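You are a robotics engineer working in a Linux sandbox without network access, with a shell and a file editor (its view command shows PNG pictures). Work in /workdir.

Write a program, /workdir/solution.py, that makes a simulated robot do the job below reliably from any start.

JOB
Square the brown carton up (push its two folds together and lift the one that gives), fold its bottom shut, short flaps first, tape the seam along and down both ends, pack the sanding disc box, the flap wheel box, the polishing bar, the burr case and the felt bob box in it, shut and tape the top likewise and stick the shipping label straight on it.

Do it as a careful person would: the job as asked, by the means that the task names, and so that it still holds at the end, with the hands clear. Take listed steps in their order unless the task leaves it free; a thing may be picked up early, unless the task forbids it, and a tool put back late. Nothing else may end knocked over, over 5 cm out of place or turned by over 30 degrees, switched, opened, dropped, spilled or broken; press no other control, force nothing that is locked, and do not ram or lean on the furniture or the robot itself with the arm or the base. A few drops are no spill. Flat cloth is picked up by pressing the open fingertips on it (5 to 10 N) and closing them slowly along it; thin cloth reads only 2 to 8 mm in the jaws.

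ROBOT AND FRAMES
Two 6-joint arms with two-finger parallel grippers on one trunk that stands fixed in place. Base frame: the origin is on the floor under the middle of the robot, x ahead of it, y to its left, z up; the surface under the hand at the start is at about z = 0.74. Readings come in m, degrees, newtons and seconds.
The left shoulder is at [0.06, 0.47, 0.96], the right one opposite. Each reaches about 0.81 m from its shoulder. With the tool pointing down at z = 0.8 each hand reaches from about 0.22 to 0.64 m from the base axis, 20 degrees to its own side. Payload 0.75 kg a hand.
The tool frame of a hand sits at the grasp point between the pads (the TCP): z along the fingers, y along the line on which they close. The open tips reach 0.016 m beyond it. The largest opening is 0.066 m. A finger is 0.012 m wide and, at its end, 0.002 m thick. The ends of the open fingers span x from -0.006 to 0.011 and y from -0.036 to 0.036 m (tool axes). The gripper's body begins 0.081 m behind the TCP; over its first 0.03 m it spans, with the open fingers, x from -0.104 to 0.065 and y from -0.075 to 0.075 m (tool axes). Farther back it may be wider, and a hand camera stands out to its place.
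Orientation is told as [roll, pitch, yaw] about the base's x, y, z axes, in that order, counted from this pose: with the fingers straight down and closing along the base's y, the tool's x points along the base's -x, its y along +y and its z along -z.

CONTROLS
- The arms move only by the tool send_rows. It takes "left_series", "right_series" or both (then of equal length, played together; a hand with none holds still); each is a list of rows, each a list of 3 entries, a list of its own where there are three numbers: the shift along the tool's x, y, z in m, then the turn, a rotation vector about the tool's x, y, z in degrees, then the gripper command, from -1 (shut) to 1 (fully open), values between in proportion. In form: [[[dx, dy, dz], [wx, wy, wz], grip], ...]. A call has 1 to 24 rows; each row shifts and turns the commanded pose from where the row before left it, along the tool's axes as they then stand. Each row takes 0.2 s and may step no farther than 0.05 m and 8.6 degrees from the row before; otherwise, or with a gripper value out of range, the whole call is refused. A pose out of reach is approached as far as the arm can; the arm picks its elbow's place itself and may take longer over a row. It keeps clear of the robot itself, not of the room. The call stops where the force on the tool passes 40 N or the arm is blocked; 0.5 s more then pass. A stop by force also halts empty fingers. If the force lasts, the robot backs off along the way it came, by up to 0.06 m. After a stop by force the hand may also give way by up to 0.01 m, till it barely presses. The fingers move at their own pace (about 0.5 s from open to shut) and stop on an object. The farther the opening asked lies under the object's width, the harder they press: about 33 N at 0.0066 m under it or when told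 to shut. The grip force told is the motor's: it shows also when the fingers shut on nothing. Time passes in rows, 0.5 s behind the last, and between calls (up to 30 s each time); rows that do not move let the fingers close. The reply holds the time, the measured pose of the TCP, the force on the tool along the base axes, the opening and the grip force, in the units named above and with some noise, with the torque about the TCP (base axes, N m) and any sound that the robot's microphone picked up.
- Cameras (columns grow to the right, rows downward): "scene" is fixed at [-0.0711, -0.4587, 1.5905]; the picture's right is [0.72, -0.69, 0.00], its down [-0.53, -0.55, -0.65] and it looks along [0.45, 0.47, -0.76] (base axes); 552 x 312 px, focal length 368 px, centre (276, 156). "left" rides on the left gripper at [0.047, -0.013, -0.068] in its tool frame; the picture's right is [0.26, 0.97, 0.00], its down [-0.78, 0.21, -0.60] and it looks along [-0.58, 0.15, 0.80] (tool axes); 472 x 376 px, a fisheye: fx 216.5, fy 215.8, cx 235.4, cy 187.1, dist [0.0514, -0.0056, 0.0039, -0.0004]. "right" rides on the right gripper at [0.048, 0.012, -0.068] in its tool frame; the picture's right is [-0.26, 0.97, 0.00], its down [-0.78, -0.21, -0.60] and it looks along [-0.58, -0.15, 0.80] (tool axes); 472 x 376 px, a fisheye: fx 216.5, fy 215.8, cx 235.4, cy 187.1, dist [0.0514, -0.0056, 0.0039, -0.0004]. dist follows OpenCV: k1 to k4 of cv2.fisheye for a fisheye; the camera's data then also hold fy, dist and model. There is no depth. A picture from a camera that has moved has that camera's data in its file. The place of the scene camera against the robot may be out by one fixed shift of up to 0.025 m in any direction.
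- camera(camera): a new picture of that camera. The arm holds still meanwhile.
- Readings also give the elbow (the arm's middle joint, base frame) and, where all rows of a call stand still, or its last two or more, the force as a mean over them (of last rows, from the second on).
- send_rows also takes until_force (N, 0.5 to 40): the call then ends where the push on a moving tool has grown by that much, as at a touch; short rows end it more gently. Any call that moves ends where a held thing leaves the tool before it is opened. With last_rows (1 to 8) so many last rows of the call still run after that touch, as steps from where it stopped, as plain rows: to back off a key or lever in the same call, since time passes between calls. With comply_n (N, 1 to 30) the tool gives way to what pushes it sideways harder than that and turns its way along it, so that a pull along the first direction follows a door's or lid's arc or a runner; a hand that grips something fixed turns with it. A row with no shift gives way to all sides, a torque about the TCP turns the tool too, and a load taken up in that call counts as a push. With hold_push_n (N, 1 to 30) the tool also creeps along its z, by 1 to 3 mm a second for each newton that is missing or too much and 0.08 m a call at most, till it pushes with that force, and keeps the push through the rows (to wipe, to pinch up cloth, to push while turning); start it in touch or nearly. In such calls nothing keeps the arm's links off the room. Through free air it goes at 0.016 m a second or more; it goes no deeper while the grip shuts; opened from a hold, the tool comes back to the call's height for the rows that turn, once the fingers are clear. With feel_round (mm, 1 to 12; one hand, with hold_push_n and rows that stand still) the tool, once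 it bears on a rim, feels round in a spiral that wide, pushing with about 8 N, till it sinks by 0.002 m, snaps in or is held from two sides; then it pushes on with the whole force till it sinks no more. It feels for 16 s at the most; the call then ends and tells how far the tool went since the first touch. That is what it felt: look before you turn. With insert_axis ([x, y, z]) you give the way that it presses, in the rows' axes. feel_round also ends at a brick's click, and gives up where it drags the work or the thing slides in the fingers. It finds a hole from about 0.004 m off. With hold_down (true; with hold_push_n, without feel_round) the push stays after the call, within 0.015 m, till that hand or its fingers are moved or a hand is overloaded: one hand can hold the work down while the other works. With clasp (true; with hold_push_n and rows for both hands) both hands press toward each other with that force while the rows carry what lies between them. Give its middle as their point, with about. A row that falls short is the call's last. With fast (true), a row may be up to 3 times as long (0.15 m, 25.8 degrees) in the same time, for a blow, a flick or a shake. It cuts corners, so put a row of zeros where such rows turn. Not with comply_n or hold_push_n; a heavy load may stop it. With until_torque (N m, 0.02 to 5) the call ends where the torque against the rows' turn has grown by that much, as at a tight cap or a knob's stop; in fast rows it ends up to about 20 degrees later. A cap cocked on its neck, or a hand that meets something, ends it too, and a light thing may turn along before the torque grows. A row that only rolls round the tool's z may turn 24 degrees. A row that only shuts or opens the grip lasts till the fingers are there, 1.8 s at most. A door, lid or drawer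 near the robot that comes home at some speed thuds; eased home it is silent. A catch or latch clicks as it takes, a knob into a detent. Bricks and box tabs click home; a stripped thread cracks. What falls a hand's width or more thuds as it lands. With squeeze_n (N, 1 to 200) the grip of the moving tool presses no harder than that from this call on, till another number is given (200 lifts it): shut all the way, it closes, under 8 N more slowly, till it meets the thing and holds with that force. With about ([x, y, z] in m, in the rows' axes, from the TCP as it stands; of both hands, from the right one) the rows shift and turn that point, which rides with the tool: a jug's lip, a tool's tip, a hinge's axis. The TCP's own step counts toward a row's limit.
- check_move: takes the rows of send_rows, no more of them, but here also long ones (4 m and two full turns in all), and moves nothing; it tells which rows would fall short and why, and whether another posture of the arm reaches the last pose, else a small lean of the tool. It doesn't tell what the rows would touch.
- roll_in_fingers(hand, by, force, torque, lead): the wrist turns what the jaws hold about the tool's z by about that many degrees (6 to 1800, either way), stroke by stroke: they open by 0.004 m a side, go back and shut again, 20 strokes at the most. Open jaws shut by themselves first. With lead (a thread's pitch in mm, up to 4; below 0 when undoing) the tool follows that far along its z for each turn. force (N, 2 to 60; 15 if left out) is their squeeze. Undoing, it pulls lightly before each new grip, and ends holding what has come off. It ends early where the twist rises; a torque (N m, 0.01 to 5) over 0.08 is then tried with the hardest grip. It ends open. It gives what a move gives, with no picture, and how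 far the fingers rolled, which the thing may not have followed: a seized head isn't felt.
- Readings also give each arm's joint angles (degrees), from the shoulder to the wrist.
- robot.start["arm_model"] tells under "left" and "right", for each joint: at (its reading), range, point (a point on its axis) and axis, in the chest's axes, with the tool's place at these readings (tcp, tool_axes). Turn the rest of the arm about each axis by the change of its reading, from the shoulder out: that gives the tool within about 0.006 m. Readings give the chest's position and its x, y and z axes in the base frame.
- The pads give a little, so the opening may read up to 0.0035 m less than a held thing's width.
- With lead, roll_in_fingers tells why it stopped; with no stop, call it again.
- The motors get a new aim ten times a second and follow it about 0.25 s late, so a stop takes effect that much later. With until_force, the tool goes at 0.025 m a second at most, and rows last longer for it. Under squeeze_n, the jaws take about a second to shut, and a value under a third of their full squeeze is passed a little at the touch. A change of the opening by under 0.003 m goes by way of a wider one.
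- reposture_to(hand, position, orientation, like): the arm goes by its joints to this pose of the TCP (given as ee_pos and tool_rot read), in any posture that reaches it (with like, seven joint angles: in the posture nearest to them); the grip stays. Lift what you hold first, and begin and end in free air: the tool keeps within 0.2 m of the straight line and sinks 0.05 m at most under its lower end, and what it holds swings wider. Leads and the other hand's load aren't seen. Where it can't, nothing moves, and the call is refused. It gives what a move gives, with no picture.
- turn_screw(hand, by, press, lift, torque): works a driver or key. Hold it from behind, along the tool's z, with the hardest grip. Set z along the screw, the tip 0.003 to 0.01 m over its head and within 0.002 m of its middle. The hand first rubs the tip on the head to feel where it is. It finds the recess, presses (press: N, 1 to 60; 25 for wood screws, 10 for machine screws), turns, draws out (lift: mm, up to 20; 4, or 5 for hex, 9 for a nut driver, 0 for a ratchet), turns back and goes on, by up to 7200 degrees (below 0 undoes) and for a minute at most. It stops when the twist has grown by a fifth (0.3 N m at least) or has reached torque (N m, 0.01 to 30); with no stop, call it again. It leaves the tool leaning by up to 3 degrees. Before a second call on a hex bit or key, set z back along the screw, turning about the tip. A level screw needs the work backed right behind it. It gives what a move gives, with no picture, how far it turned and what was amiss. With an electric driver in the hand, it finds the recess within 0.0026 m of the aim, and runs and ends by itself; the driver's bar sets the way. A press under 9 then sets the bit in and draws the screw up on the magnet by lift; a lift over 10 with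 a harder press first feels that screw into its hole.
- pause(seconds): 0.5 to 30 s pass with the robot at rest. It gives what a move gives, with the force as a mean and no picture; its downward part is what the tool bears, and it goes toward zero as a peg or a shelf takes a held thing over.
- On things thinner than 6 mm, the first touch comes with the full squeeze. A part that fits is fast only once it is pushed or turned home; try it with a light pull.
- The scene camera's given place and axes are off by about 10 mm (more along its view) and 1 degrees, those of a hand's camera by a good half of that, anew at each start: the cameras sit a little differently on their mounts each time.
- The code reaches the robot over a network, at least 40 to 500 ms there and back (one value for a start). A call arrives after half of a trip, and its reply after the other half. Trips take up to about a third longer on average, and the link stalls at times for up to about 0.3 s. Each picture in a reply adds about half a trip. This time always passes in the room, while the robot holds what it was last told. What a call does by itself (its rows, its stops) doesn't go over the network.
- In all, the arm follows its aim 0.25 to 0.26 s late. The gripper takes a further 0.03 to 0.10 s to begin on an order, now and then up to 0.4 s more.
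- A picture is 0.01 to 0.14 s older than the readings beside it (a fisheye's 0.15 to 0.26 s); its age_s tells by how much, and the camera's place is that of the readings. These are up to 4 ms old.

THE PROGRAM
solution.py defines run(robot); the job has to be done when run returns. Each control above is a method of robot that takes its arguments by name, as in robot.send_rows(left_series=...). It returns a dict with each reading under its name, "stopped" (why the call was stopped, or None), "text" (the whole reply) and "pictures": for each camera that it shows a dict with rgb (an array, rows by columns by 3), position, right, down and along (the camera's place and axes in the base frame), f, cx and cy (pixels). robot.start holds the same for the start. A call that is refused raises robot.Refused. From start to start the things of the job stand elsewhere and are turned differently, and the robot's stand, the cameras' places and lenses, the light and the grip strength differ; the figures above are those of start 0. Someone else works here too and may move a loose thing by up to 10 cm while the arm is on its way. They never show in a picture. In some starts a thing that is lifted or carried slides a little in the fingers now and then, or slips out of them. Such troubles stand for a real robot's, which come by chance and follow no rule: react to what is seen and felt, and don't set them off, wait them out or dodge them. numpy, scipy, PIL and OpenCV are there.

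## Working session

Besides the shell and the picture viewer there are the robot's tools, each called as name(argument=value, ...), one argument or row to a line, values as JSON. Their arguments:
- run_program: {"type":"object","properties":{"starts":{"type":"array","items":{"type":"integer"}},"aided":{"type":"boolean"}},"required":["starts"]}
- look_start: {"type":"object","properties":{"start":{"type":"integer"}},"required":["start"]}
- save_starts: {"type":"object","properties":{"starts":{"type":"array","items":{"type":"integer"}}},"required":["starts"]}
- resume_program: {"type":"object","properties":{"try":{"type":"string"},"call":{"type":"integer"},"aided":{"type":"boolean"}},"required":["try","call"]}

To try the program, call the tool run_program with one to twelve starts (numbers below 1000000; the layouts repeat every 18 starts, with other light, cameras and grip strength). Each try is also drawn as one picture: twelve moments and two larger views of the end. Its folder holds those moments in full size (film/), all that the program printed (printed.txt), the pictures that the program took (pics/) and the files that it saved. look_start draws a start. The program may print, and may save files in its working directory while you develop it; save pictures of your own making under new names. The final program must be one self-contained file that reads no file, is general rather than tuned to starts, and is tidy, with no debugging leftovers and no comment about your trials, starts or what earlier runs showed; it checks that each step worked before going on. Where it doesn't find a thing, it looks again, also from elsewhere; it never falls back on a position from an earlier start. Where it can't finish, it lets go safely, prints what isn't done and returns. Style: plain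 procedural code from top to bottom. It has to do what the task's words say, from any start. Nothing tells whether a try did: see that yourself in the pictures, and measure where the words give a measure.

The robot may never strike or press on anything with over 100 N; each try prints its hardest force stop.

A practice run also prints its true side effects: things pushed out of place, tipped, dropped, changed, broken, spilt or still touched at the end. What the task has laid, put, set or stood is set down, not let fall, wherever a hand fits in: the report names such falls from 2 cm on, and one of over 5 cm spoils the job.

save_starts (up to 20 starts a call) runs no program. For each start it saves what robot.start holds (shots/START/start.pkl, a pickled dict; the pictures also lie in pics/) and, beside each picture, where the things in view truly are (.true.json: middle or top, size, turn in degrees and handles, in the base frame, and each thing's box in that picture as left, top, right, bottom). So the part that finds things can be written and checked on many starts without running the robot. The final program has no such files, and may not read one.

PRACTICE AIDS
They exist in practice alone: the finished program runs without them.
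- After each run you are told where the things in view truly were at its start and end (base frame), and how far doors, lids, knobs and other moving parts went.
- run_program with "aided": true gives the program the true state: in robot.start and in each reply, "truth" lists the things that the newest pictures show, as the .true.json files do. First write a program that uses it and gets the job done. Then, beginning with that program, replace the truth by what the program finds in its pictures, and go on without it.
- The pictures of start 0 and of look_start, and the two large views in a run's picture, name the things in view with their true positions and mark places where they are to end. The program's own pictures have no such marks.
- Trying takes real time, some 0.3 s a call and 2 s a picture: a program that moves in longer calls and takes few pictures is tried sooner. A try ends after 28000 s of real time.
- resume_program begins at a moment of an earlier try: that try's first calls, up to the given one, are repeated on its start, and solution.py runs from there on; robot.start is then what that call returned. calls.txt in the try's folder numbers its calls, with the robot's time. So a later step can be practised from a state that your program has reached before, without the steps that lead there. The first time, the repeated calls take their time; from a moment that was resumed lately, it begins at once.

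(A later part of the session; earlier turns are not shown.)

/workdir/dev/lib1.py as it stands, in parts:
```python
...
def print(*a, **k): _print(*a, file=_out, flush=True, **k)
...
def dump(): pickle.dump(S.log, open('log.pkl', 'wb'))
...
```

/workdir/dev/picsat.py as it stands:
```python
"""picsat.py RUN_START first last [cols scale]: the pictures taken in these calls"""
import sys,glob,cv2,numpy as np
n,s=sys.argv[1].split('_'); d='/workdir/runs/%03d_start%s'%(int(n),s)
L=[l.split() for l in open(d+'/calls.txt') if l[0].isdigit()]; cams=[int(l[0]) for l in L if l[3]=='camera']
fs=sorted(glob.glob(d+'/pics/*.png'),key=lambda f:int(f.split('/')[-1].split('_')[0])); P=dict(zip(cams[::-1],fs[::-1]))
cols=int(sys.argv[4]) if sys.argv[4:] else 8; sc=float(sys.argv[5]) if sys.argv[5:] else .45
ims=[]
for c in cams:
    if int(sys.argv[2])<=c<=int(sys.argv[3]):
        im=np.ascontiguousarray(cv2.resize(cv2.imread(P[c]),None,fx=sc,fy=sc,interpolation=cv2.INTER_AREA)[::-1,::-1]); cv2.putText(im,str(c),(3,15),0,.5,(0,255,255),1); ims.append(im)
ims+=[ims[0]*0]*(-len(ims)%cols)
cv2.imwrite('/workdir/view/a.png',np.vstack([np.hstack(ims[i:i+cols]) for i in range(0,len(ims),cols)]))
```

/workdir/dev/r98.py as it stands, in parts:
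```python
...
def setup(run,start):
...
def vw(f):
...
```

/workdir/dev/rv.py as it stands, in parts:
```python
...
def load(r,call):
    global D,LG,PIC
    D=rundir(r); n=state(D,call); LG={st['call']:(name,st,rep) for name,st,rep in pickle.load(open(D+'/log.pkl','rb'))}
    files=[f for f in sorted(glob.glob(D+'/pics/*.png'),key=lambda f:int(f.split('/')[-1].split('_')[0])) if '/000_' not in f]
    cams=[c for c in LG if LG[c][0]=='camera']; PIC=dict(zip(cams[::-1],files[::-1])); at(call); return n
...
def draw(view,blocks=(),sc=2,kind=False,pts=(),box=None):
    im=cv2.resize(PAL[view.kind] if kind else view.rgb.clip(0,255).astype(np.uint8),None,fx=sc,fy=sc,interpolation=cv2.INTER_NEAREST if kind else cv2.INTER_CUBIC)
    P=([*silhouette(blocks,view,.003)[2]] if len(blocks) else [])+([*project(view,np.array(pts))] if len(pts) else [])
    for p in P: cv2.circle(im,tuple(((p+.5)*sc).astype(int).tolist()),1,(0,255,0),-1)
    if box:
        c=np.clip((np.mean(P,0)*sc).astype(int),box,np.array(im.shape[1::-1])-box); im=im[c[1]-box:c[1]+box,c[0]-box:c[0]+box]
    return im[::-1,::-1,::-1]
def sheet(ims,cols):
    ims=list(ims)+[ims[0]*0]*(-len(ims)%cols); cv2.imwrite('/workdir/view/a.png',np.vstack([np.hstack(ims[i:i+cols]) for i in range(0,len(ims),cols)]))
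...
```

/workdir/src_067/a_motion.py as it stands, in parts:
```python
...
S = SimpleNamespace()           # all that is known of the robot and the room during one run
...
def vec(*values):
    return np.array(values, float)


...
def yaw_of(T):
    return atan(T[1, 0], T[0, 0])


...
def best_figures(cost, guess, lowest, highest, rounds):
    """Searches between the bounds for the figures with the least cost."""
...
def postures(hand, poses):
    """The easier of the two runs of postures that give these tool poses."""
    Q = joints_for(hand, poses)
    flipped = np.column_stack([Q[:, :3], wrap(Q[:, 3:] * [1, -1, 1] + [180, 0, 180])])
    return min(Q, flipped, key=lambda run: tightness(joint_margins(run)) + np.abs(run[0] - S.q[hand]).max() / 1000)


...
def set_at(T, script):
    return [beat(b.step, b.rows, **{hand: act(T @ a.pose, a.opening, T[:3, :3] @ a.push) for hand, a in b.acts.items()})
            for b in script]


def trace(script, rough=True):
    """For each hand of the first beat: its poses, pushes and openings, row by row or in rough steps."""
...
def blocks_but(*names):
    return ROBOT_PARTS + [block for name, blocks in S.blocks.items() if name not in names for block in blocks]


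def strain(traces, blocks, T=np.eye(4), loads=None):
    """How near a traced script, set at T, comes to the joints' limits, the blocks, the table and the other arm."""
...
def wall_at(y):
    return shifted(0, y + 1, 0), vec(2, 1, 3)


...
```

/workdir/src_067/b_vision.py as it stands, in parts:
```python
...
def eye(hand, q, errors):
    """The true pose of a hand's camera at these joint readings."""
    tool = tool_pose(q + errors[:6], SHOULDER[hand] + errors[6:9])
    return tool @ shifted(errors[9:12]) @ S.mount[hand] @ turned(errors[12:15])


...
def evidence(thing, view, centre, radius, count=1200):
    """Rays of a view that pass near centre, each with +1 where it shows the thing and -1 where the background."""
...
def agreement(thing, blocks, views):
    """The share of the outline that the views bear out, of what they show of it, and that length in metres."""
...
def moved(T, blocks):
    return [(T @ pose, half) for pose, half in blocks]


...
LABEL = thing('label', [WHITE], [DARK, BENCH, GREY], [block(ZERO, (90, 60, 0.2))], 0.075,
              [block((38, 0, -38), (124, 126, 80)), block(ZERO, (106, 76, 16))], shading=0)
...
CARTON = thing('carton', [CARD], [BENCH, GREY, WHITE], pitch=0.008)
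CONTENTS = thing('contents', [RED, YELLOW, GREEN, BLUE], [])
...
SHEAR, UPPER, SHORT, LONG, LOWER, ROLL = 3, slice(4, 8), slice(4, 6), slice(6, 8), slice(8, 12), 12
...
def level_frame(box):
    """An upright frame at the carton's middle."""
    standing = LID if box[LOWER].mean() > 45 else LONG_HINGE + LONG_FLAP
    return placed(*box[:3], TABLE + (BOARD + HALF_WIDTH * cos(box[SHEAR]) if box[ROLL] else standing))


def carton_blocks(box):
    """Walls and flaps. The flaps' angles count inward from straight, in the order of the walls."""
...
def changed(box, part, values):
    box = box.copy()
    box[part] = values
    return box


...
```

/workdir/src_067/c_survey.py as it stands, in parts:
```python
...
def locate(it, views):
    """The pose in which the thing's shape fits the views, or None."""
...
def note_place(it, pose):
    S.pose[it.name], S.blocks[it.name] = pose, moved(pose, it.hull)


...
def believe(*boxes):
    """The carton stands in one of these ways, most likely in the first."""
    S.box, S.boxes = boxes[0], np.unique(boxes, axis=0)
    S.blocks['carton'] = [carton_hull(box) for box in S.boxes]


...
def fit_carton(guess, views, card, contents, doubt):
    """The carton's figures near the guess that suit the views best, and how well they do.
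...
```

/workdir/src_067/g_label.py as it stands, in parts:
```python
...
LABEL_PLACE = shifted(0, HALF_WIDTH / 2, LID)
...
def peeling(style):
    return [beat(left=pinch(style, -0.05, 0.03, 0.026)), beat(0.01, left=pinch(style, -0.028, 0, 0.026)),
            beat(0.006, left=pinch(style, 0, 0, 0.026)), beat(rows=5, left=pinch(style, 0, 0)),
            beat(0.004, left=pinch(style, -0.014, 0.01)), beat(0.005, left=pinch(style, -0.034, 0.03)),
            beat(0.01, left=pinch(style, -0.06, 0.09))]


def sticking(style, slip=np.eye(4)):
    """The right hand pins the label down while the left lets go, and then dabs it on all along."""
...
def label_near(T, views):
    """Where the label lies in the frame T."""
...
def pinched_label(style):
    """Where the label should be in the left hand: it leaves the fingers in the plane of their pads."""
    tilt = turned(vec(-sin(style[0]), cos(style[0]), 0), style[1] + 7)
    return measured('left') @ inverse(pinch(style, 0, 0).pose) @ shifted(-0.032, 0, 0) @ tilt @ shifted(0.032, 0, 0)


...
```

View /workdir/view/a.png

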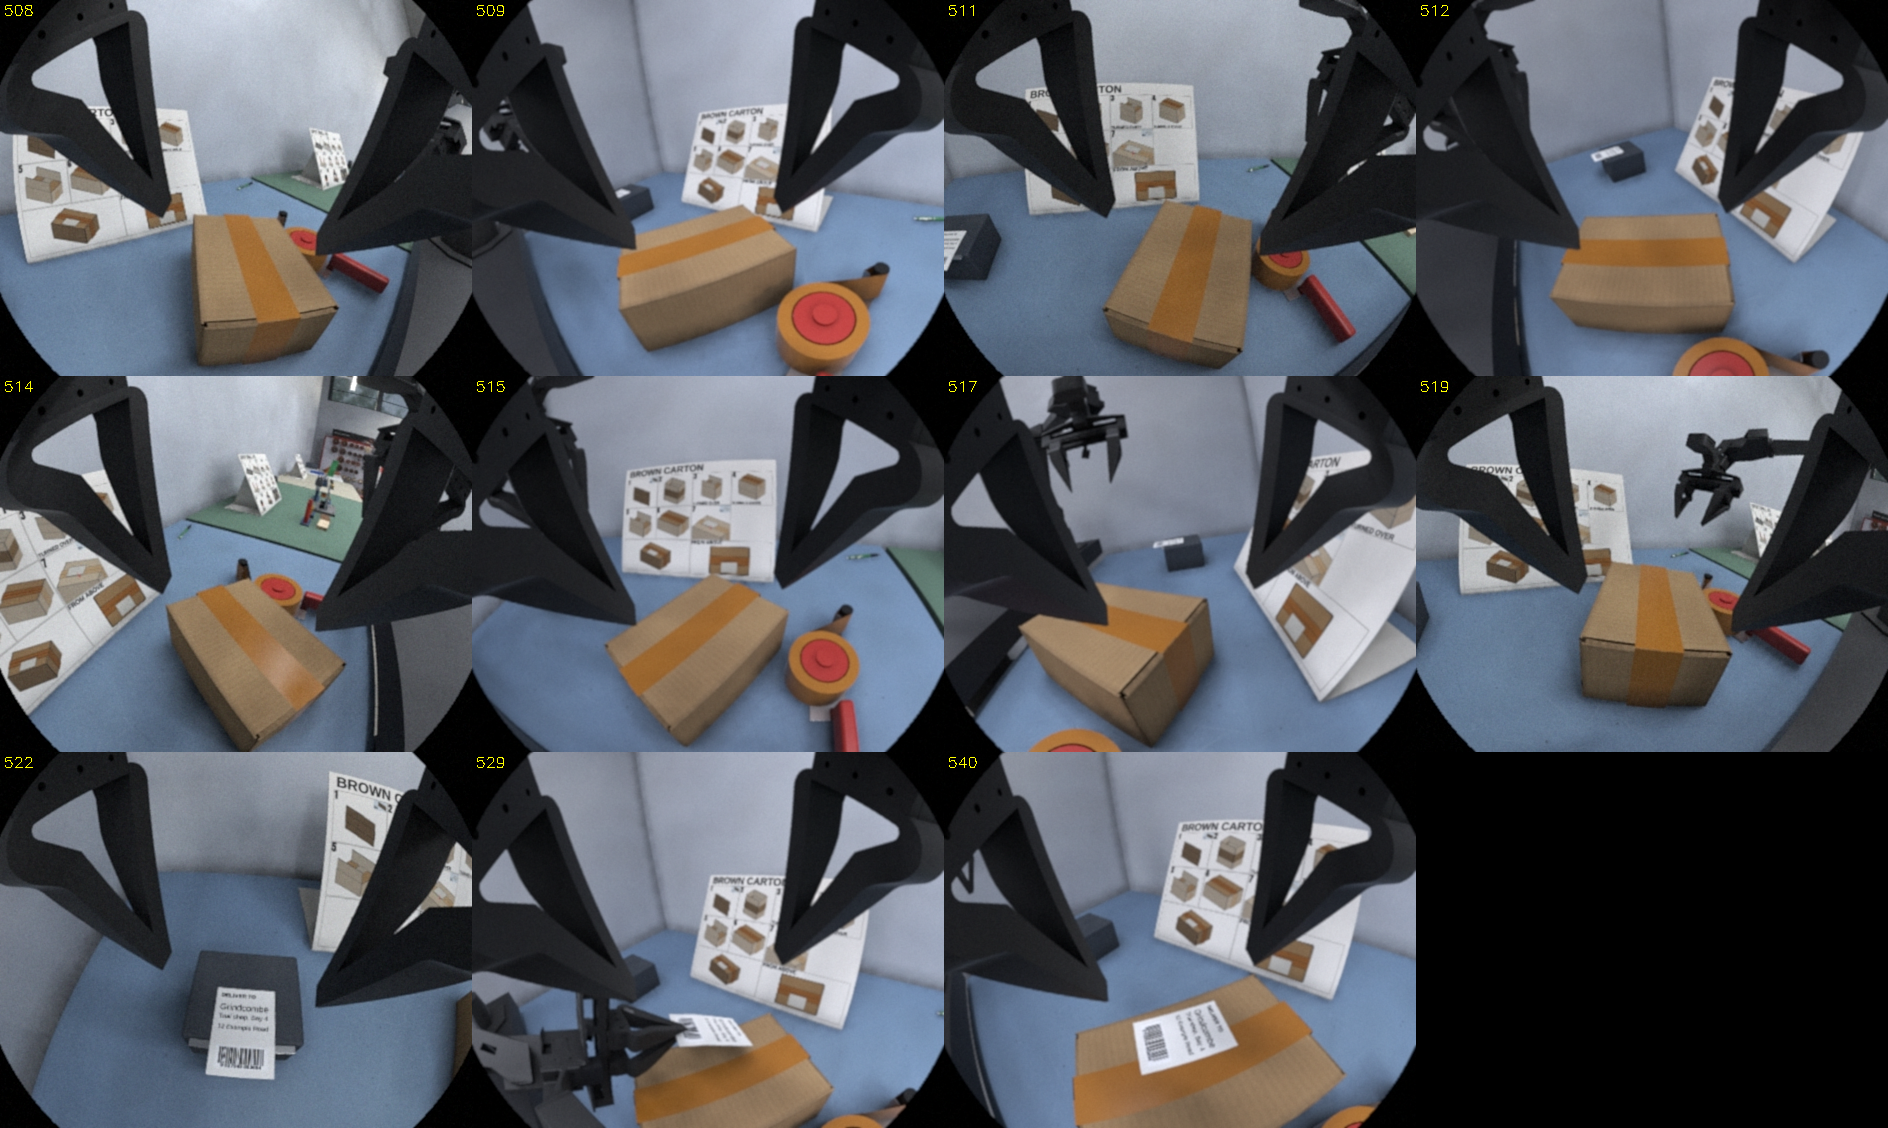

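save_starts(
  starts=[121,109,116],
)

```text
shots/121: start.pkl, pics/000_scene.true.json, pics/000_right.true.json, pics/000_left.true.json
shots/109: start.pkl, pics/000_scene.true.json, pics/000_right.true.json, pics/000_left.true.json
shots/116: start.pkl, pics/000_scene.true.json, pics/000_right.true.json, pics/000_left.true.json
```

```bash
cd /workdir && cat > /tmp/t.py <<'EOF'
exec(open('/workdir/dev/r98.py').read()); exec(open('/workdir/dev/evflap.py').read())
v=setup(67,121); print(S.errors)
V=dict(zip([508,509,511,512,514,515,517,519,522,529,540],[vw(f) for f in FILES[-11:]]))
ims=[]
for a in (508,511,514):
    views=[V[a],V[a+1]]
    guess=vec(0.4025,-0.0275,-31.5,0,90,90,90,90,90,90,90,90,0); centre=level_frame(guess)[:3,3]
    card=[evidence(CARTON,v,centre,.3,4000) for v in views]; con=[evidence(CONTENTS,v,centre,.3,4000) for v in views]
    for g in (guess,changed(guess,LONG,55)):
        box,sc=fit_carton(g,views,card,con,1); print(a,box[:8],sc,agreement(CARTON,carton_blocks(box),views))
        if g is guess: B=box; ims+=[draw(w,carton_blocks(box),sc=2,kind=True) for w in views]
del S.blocks['unseen']
p=locate(LABEL,[V[522]]); print('source',p[:3,3],yaw_of(p))
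place=level_frame(B)@LABEL_PLACE; L=label_near(place,[V[540]]); print('end',L[:3,3],yaw_of(L))
sheet(ims[:4],2)
pickle.dump(({k:v for k,v in vars(S).items() if k!='robot'},V,B,p),open('/tmp/s121.pkl','wb'))
EOF
python /tmp/t.py; grep -h " label" runs/064_*/out.txt runs/061_*/out.txt | grep -v -e place -e STEP -e _label | sed -e "s/'name.*'centre'/c/" -e "s/'size.*'yaw'/yaw/" | cut -c1-110
```

```text
26 matches
(np.float64(1034.2927783450577), array([0, 0, 0, 0, 0, 1, 1, 0, 0, 0, 0, 1, 0, 0, 1, 0, 0, 1, 1, 0, 0, 1, 1, 1, 0, 1]))
{'left': array([ 0.644, -0.449, -0.41 , -1.077,  1.452, -4.188,  0.   ,  0.001, -0.003, -0.004,  0.003,  0.003, -0.334,  0.241,  0.023]), 'right': array([-0.472, -0.534, -0.305,  2.973, -0.621, -2.183, -0.   , -0.002, -0.002, -0.001, -0.001,  0.001, -0.418,  0.406,  0.23 ])}
508 [  0.405  -0.022 -31.631  -1.262  90.     90.     89.686  91.734] 1069.5035258293217 (np.float64(0.8032786885245902), np.float64(1.176))
508 [  0.404  -0.022 -31.56   -1.429  90.     90.     89.396  91.771] 1059.1105232004431 (np.float64(0.7944444444444444), np.float64(1.1440000000000001))
511 [  0.405  -0.023 -32.249   0.588  90.     90.     91.775  89.517] 1015.5731039218047 (np.float64(0.7621621621621621), np.float64(1.1280000000000001))
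511 [  0.405  -0.023 -32.251   0.567  90.     90.     91.472  89.684] 1004.241410828689 (np.float64(0.7688172043010753), np.float64(1.1440000000000001))
514 [  0.405  -0.022 -31.652  -0.699  90.     90.     93.978  87.915] 1085.9857064053563 (np.float64(0.8497109826589595), np.float64(1.176))
514 [  0.405  -0.022 -31.621  -0.775  90.361  90.     94.389  88.046] 1075.9642532038145 (np.float64(0.867816091954023), np.float64(1.208))
source [0.472 0.399 0.815] 0.6294075687301629
end [-0.003 -0.005  0.   ] -3.5268518875495105
536 t1779    label [-1.  1.] 0.4 {c: [0.394, 0.041, 0.898], yaw: -116.0, 'tilt': 30, 'foot_top_z': [0.876, 0.9
547 t1823    label [-3. -2.] -0.0 {c: [0.389, 0.042, 0.84], yaw: -116.0, 'tilt': 0, 'foot_top_z': [0.839, 0.84
502 t1693    label [-3.  2.] 0.3 {c: [0.428, 0.014, 0.895], yaw: -118.0, 'tilt': 30, 'foot_top_z': [0.871, 0.9
513 t1736    label [-0. -2.] 0.1 {c: [0.425, 0.013, 0.84], yaw: -120.0, 'tilt': 0, 'foot_top_z': [0.839, 0.84]
481 t1474    label [-4. -4.] 0.7 {c: [0.438, -0.032, 0.896], yaw: -126.0, 'tilt': 29, 'foot_top_z': [0.875, 0.
492 t1515    label [-0. -2.] -0.2 {c: [0.438, -0.031, 0.84], yaw: -127.0, 'tilt': 0, 'foot_top_z': [0.839, 0.8
512 t1735    label [-3. -0.] 0.2 {c: [0.404, 0.039, 0.898], yaw: -119.0, 'tilt': 30, 'foot_top_z': [0.876, 0.9
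524 t1776    label [-3. -5.] 0.1 {c: [0.4, 0.035, 0.84], yaw: -119.0, 'tilt': 0, 'foot_top_z': [0.839, 0.84], 
503 t1617    label [-3. -3.] -0.4 {c: [0.438, -0.003, 0.894], yaw: -119.0, 'tilt': 36, 'foot_top_z': [0.864, 0
513 t1655    label [-3.  0.] 2.7 {c: [0.437, 0.0, 0.84], yaw: -121.0, 'tilt': 0, 'foot_top_z': [0.839, 0.84], 
495 t1777    label [-2.  2.] 0.1 {c: [0.426, -0.017, 0.899], yaw: -125.0, 'tilt': 30, 'foot_top_z': [0.878, 0.
506 t1825    label [-3. -1.] 0.4 {c: [0.42, -0.014, 0.84], yaw: -124.0, 'tilt': 0, 'foot_top_z': [0.839, 0.84]
482 t1508    label [1. 1.] 0.1 {c: [0.424, -0.044, 0.896], yaw: -127.0, 'tilt': 30, 'foot_top_z': [0.874, 0.91
494 t1548    label [-2. -1.] 0.4 {c: [0.419, -0.041, 0.84], yaw: -128.0, 'tilt': 0, 'foot_top_z': [0.839, 0.84
549 t1979    label [-1.  1.] -0.1 {c: [0.419, -0.03, 0.899], yaw: -126.0, 'tilt': 30, 'foot_top_z': [0.878, 0.
561 t2019    label [-2. -0.] 0.2 {c: [0.413, -0.026, 0.84], yaw: -126.0, 'tilt': 0, 'foot_top_z': [0.839, 0.84
465 t1552    label [0. 1.] 0.6 {c: [0.435, -0.042, 0.897], yaw: -127.0, 'tilt': 30, 'foot_top_z': [0.875, 0.91
477 t1596    label [-3. -3.] 0.2 {c: [0.428, -0.041, 0.84], yaw: -127.0, 'tilt': 0, 'foot_top_z': [0.839, 0.84
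470 t1670    label [-3. -1.] 0.4 {c: [0.41, -0.012, 0.896], yaw: -124.0, 'tilt': 30, 'foot_top_z': [0.874, 0.9
482 t1714    label [-2. -4.] -0.4 {c: [0.405, -0.014, 0.84], yaw: -125.0, 'tilt': 0, 'foot_top_z': [0.839, 0.8
492 t1538    label [4. 1.] -1.1 {c: [0.43, 0.022, 0.897], yaw: -125.0, 'tilt': 30, 'foot_top_z': [0.873, 0.921
504 t1578    label [-4. -3.] 0.4 {c: [0.42, 0.024, 0.84], yaw: -122.0, 'tilt': 0, 'foot_top_z': [0.839, 0.84],
519 t1840    label [-1.  1.] 0.2 {c: [0.433, -0.027, 0.897], yaw: -126.0, 'tilt': 30, 'foot_top_z': [0.875, 0.
530 t1883    label [-1. -1.] 0.1 {c: [0.428, -0.027, 0.84], yaw: -127.0, 'tilt': 0, 'foot_top_z': [0.839, 0.84
468 t1670    label [-1.  1.] -0.0 {c: [0.423, -0.01, 0.896], yaw: -123.0, 'tilt': 30, 'foot_top_z': [0.874, 0.
480 t1714    label [-3. -1.] -0.1 {c: [0.42, -0.005, 0.84], yaw: -123.0, 'tilt': 0, 'foot_top_z': [0.839, 0.84
470 t1566    label [-2.  1.] 0.0 {c: [0.422, -0.032, 0.9], yaw: -126.0, 'tilt': 30, 'foot_top_z': [0.879, 0.92
481 t1612    label [-2. -0.] 0.5 {c: [0.419, -0.028, 0.84], yaw: -126.0, 'tilt': 0, 'foot_top_z': [0.839, 0.84
498 t1655    label [-1.  4.] 2.1 {c: [0.441, -0.041, 0.898], yaw: -124.0, 'tilt': 30, 'foot_top_z': [0.876, 0.
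509 t1695    label [-2. -3.] -0.0 {c: [0.432, -0.043, 0.84], yaw: -126.0, 'tilt': 0, 'foot_top_z': [0.839, 0.8
495 t1794    label [-4. -4.] -0.0 {c: [0.379, 0.04, 0.892], yaw: -118.0, 'tilt': 38, 'foot_top_z': [0.865, 0.9
507 t1838    label [0. 0.] 0.2 {c: [0.379, 0.04, 0.84], yaw: -118.0, 'tilt': 0, 'foot_top_z': [0.839, 0.84], '
467 t1496    label [-1.  1.] 0.1 {c: [0.45, -0.033, 0.896], yaw: -127.0, 'tilt': 30, 'foot_top_z': [0.874, 0.9
478 t1536    label [-2. -1.] -0.2 {c: [0.445, -0.029, 0.84], yaw: -128.0, 'tilt': 0, 'foot_top_z': [0.839, 0.8
472 t1565    label [-2.  0.] 0.1 {c: [0.439, -0.032, 0.897], yaw: -127.0, 'tilt': 30, 'foot_top_z': [0.875, 0.
484 t1609    label [-2. -2.] 0.8 {c: [0.433, -0.031, 0.84], yaw: -127.0, 'tilt': 0, 'foot_top_z': [0.839, 0.84
496 t1693    label [0. 1.] 0.5 {c: [0.391, 0.032, 0.9], yaw: -118.0, 'tilt': 30, 'foot_top_z': [0.878, 0.921],
507 t1738    label [-3. -5.] -0.2 {c: [0.383, 0.032, 0.84], yaw: -119.0, 'tilt': 0, 'foot_top_z': [0.839, 0.84
519 t1784    label [-1.  1.] 0.6 {c: [0.449, -0.007, 0.893], yaw: -115.0, 'tilt': 31, 'foot_top_z': [0.868, 0.
529 t1825    label [-1. -0.] 0.5 {c: [0.446, -0.005, 0.84], yaw: -118.0, 'tilt': 0, 'foot_top_z': [0.839, 0.84
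497 t1710    label [-3. -0.] 1.0 {c: [0.437, -0.03, 0.899], yaw: -125.0, 'tilt': 29, 'foot_top_z': [0.878, 0.9
508 t1753    label [-2. -5.] -0.1 {c: [0.435, -0.029, 0.84], yaw: -126.0, 'tilt': 0, 'foot_top_z': [0.839, 0.8
493 t1609    label [-4. -3.] 0.1 {c: [0.411, 0.018, 0.899], yaw: -119.0, 'tilt': 30, 'foot_top_z': [0.878, 0.9
505 t1649    label [-3. -5.] -0.0 {c: [0.405, 0.017, 0.84], yaw: -120.0, 'tilt': 0, 'foot_top_z': [0.839, 0.84
476 t1688    label [-4. -7.] 0.6 {c: [0.45, -0.023, 0.894], yaw: -121.0, 'tilt': 36, 'foot_top_z': [0.864, 0.9
486 t1730    label [-2.  0.] 0.6 {c: [0.447, -0.019, 0.84], yaw: -126.0, 'tilt': 0, 'foot_top_z': [0.839, 0.84
470 t1568    label [-2.  1.] -0.2 {c: [0.43, -0.027, 0.898], yaw: -126.0, 'tilt': 30, 'foot_top_z': [0.877, 0.
481 t1609    label [-2. -2.] 0.3 {c: [0.422, -0.025, 0.84], yaw: -126.0, 'tilt': 0, 'foot_top_z': [0.839, 0.84
```

View /workdir/view/a.png

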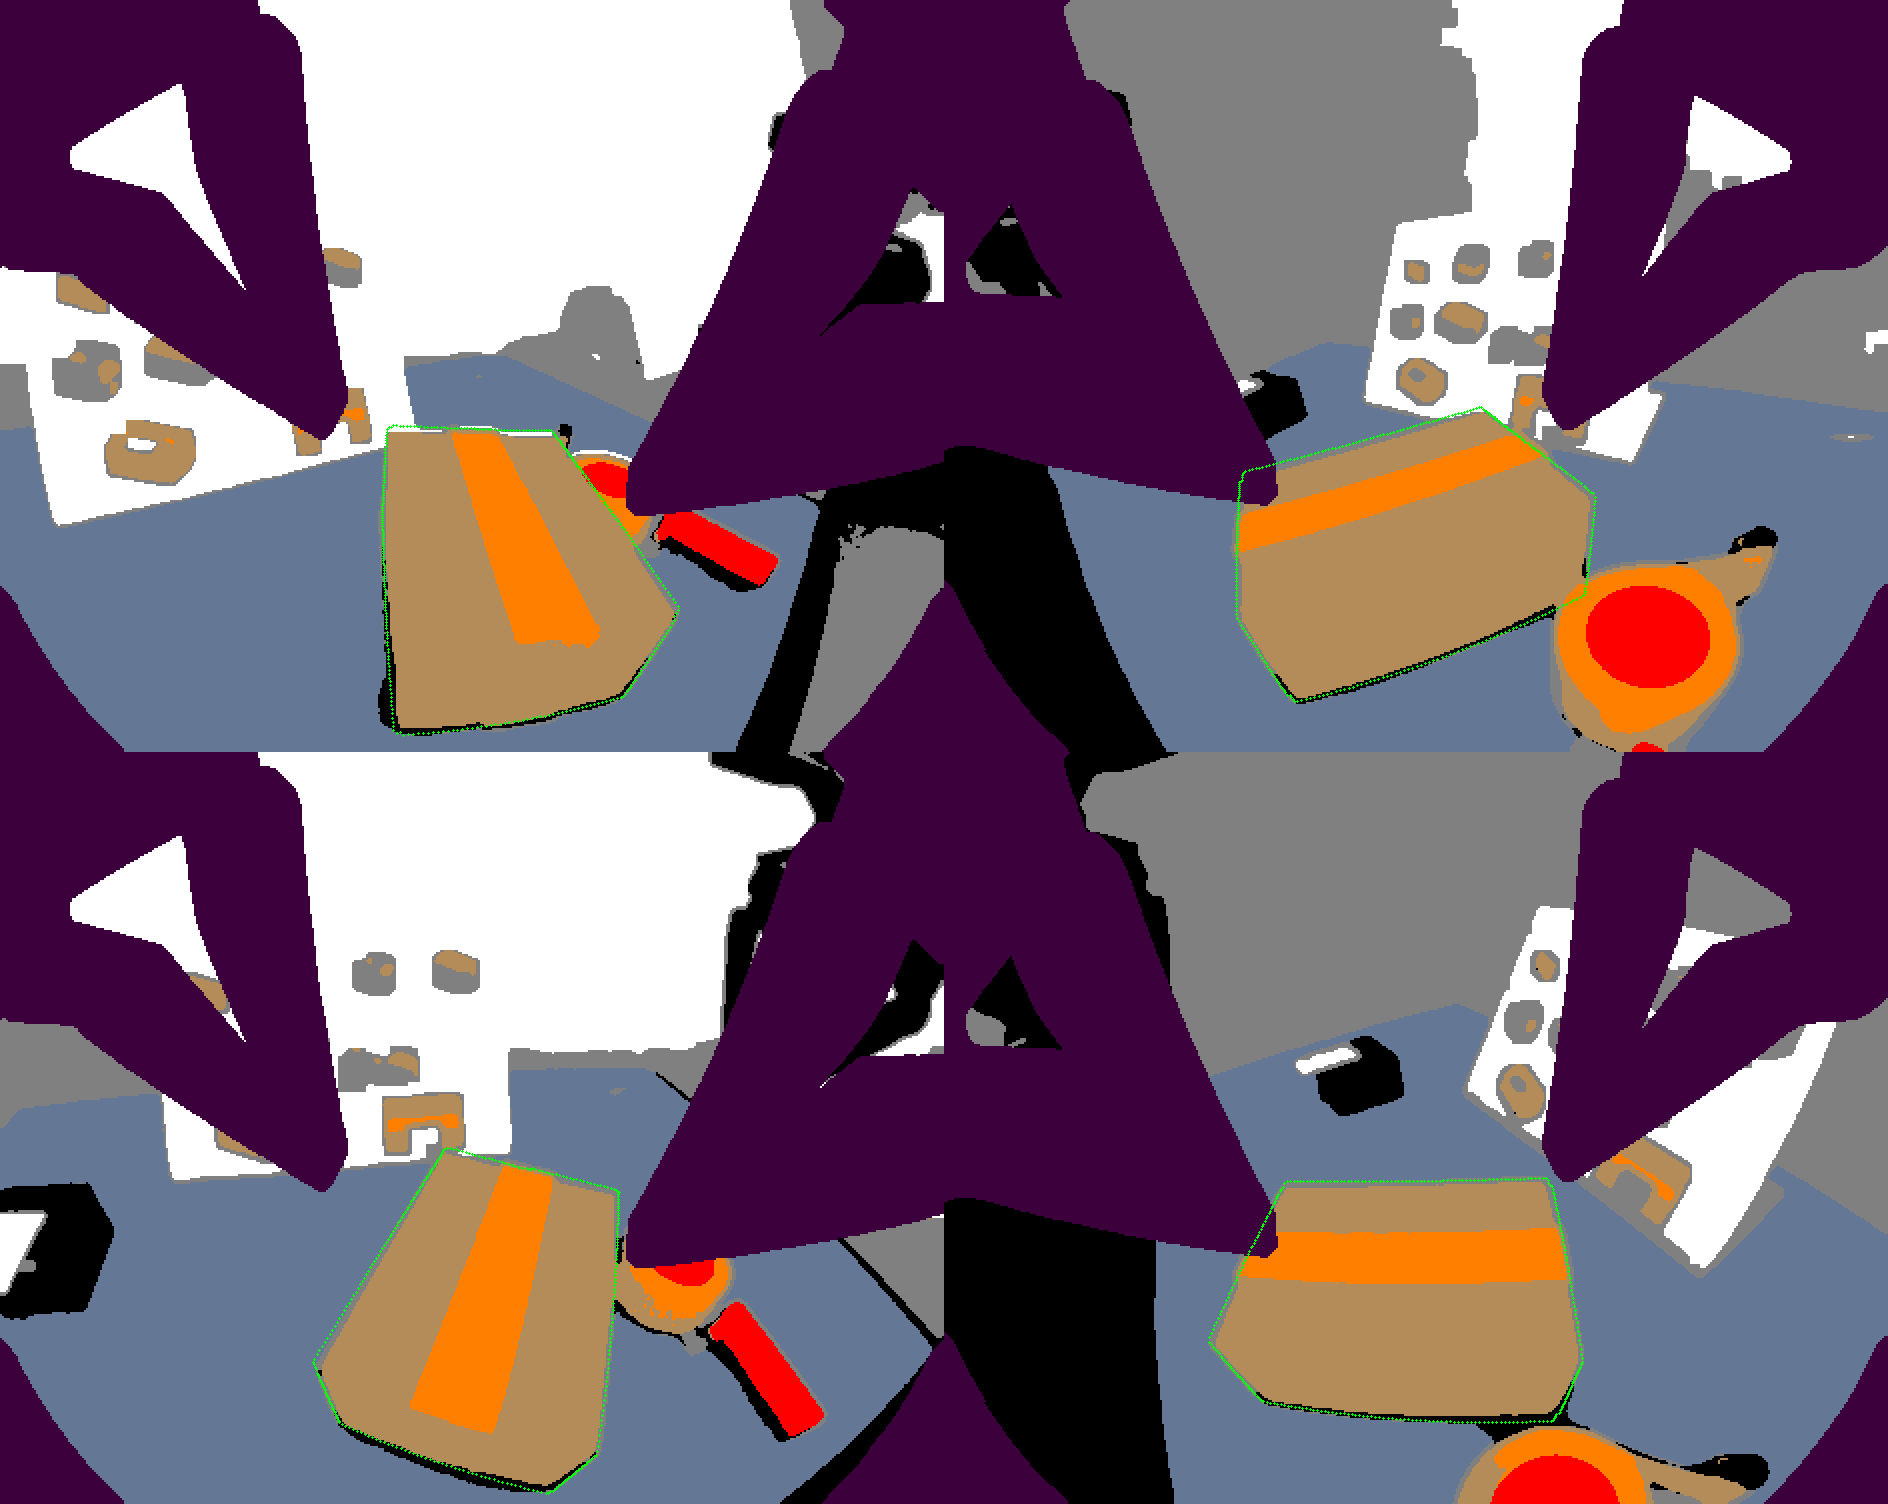

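```bash
cd /workdir && cat > /tmp/t2.py <<'EOF'
exec(open('/workdir/dev/r98.py').read())
d,V,B,source=pickle.load(open('/tmp/s121.pkl','rb')); vars(S).update(d); believe(B); note_place(LABEL,source)
S.blocks['wall']=[wall_at(0.7)]
place=level_frame(B)@LABEL_PLACE
def cost(x):
    return (strain(trace(peeling(x)), blocks_but(LABEL.name), source)
            + strain(trace(sticking(x)[:8]), blocks_but('carton'), place) + abs(x[0]) / 25 + abs(x[1] - 22) / 15)
ims=[]
for k in range(4):
    style,c=best_figures(cost, [0, 22, 1], [-30, 20, -1], [30, 36, 1], 12)
    T=set_at(place,sticking(style))[0].acts['left'].pose
    measured=lambda h:T
    P=pinched_label(style)
    try:
        L=label_near(P,[V[529]]); print(style,c,L[:3,3],yaw_of(L),postures('left',T[None]))
    except Trouble as e: print(style,e); L=np.eye(4)
    ims+=[draw(V[529],moved(P,LABEL.shape),sc=4,box=230),draw(V[529],moved(P@L,LABEL.shape),sc=4,box=230,kind=True)]
sheet(ims,4)
EOF
python /tmp/t2.py; grep -n "def go_to_start" -A22 src/a_motion.py; grep -B8 -A8 " label \[-3. -3.\] -0.4" runs/064_start88/out.txt | cut -c1-200
```

```text
[17.296 22.     0.772] 1.0502555468293562 [-0.004 -0.004  0.   ] 0.5946999581548895 [[-69.558  29.576 100.637  94.173  49.764 -34.771]]
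[17.042 22.018  0.338] 1.0508468822008887 [-0.004 -0.004  0.   ] 0.6104050061756368 [[-69.489  29.466 100.827  94.446  49.514 -34.888]]
[17.019 22.007  0.958] 1.050433738118597 [-0.004 -0.004  0.   ] 0.5668027097901598 [[-69.485  29.46  100.849  94.491  49.501 -34.918]]
[17.335 22.001  0.362] 1.0503330357204261 [-0.004 -0.004  0.   ] 0.5672292938809417 [[-69.569  29.592 100.606  94.126  49.801 -34.748]]
413:def go_to_start(script):
414-    """Brings the hands round all obstacles to the first beat, in postures that suit the whole script."""
415-    for hand, a in script[0].acts.items():
416-        S.opening[hand] = a.opening
417-    travel({hand: postures(hand, poses)[0] for hand, (poses, _, _) in trace(script).items()})
418-
419-
420-def go_open(poses):
421-    insist(go_to_start, [beat(**{hand: act(T, OPEN) for hand, T in poses.items()})])
422-
423-
424-def rest(*hands):
425-    go_open({hand: REST[hand] for hand in hands})
426-
427-
428-def carry_out(script, later=()):
429-    """Plays a script that later beats may follow. Its second beat is still in free air, and serves to correct the aims."""
430-    go_to_start([*script, *later])
431-    perform(script[1:2])
432-    learn_lag(script[1].acts, 0.7)
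433-    if script[2:]:
434-        perform(script[2:])
435-
491 t1569    agreement 0.87 1.38
491 t1569  SEEN (418.2 -32.9) yaw -33.5 wall 89 up[90 90 90 89] low[90 90 90 90] roll 0 cpu 19
491 t1569  TRUE (416.5 -33.0 790) yaw -33.2 tilt 90 wall 90.0 b[89? 89 90? 90?] t[90 90 90 90]
493 t1584  TAPED True
493 t1584 STEP 12 sticking the label on
496 t1592    place label [0.388 0.333 0.815] -3
498 t1602    fetch_label l err[1 0 0] F[-1  3  3] w25.8 |  
500 t1609    fetch_label l err[ 0  1 -1] F[ 1 -1 -4] w0.2 | (416.5 -33.0 790) yaw -33.2 tilt 90 wall 90.0 b[89? 89 90? 90] t[90? 90 90 90] 
503 t1617    label [-3. -3.] -0.4 {'name': 'shipping label', 'centre': [0.438, -0.003, 0.894], 'size': [0.06, 0.09, 0.0], 'yaw': -119.0, 'tilt': 36, 'foot_top_z': [0.864, 0.925], 'call': 503}
505 t1621    stick_label l err[ 0 -1  1] F[ 1 -1  2] w0.2 |  
510 t1647    stick_label l err[0 4 2] F[ 1 -4 -3] w10.2 r err[ 1  2 -2] F[ 0  0 -3] w0.0 | (414.5 -35.5 790) yaw -32.7 tilt 90 wall 90.0 b[89? 89 90? 90] t[90 90 90 90] 
513 t1655    label [-3.  0.] 2.7 {'name': 'shipping label', 'centre': [0.437, 0.0, 0.84], 'size': [0.06, 0.09, 0.0], 'yaw': -121.0, 'tilt': 0, 'foot_top_z': [0.839, 0.84], 'call': 513}
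513 t1655 STEP 13 putting the tape gun back
514 t1660 END ok cpu 514
```

View /workdir/view/a.png

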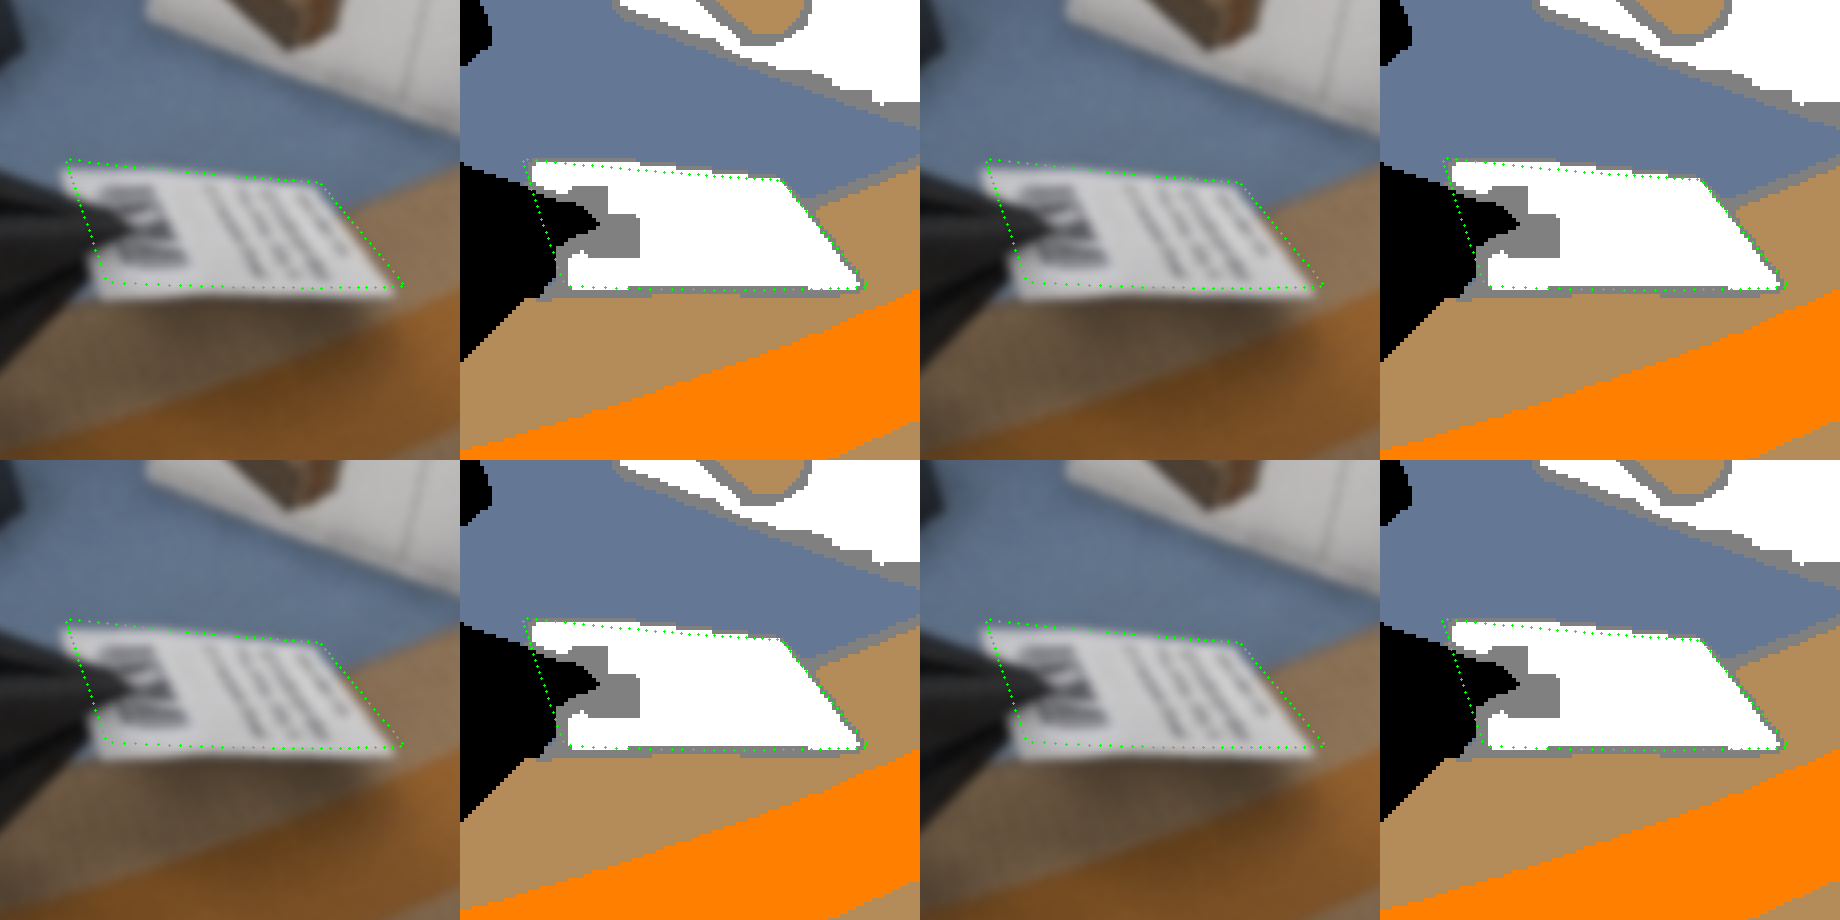

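```bash
cd /workdir; python dev/picsat.py 67_116 85 683 13 0.3; cp view/a.png view/b.png;  python dev/picsat.py 67_109 85 683 13 0.3
```

```text
(no output)
```

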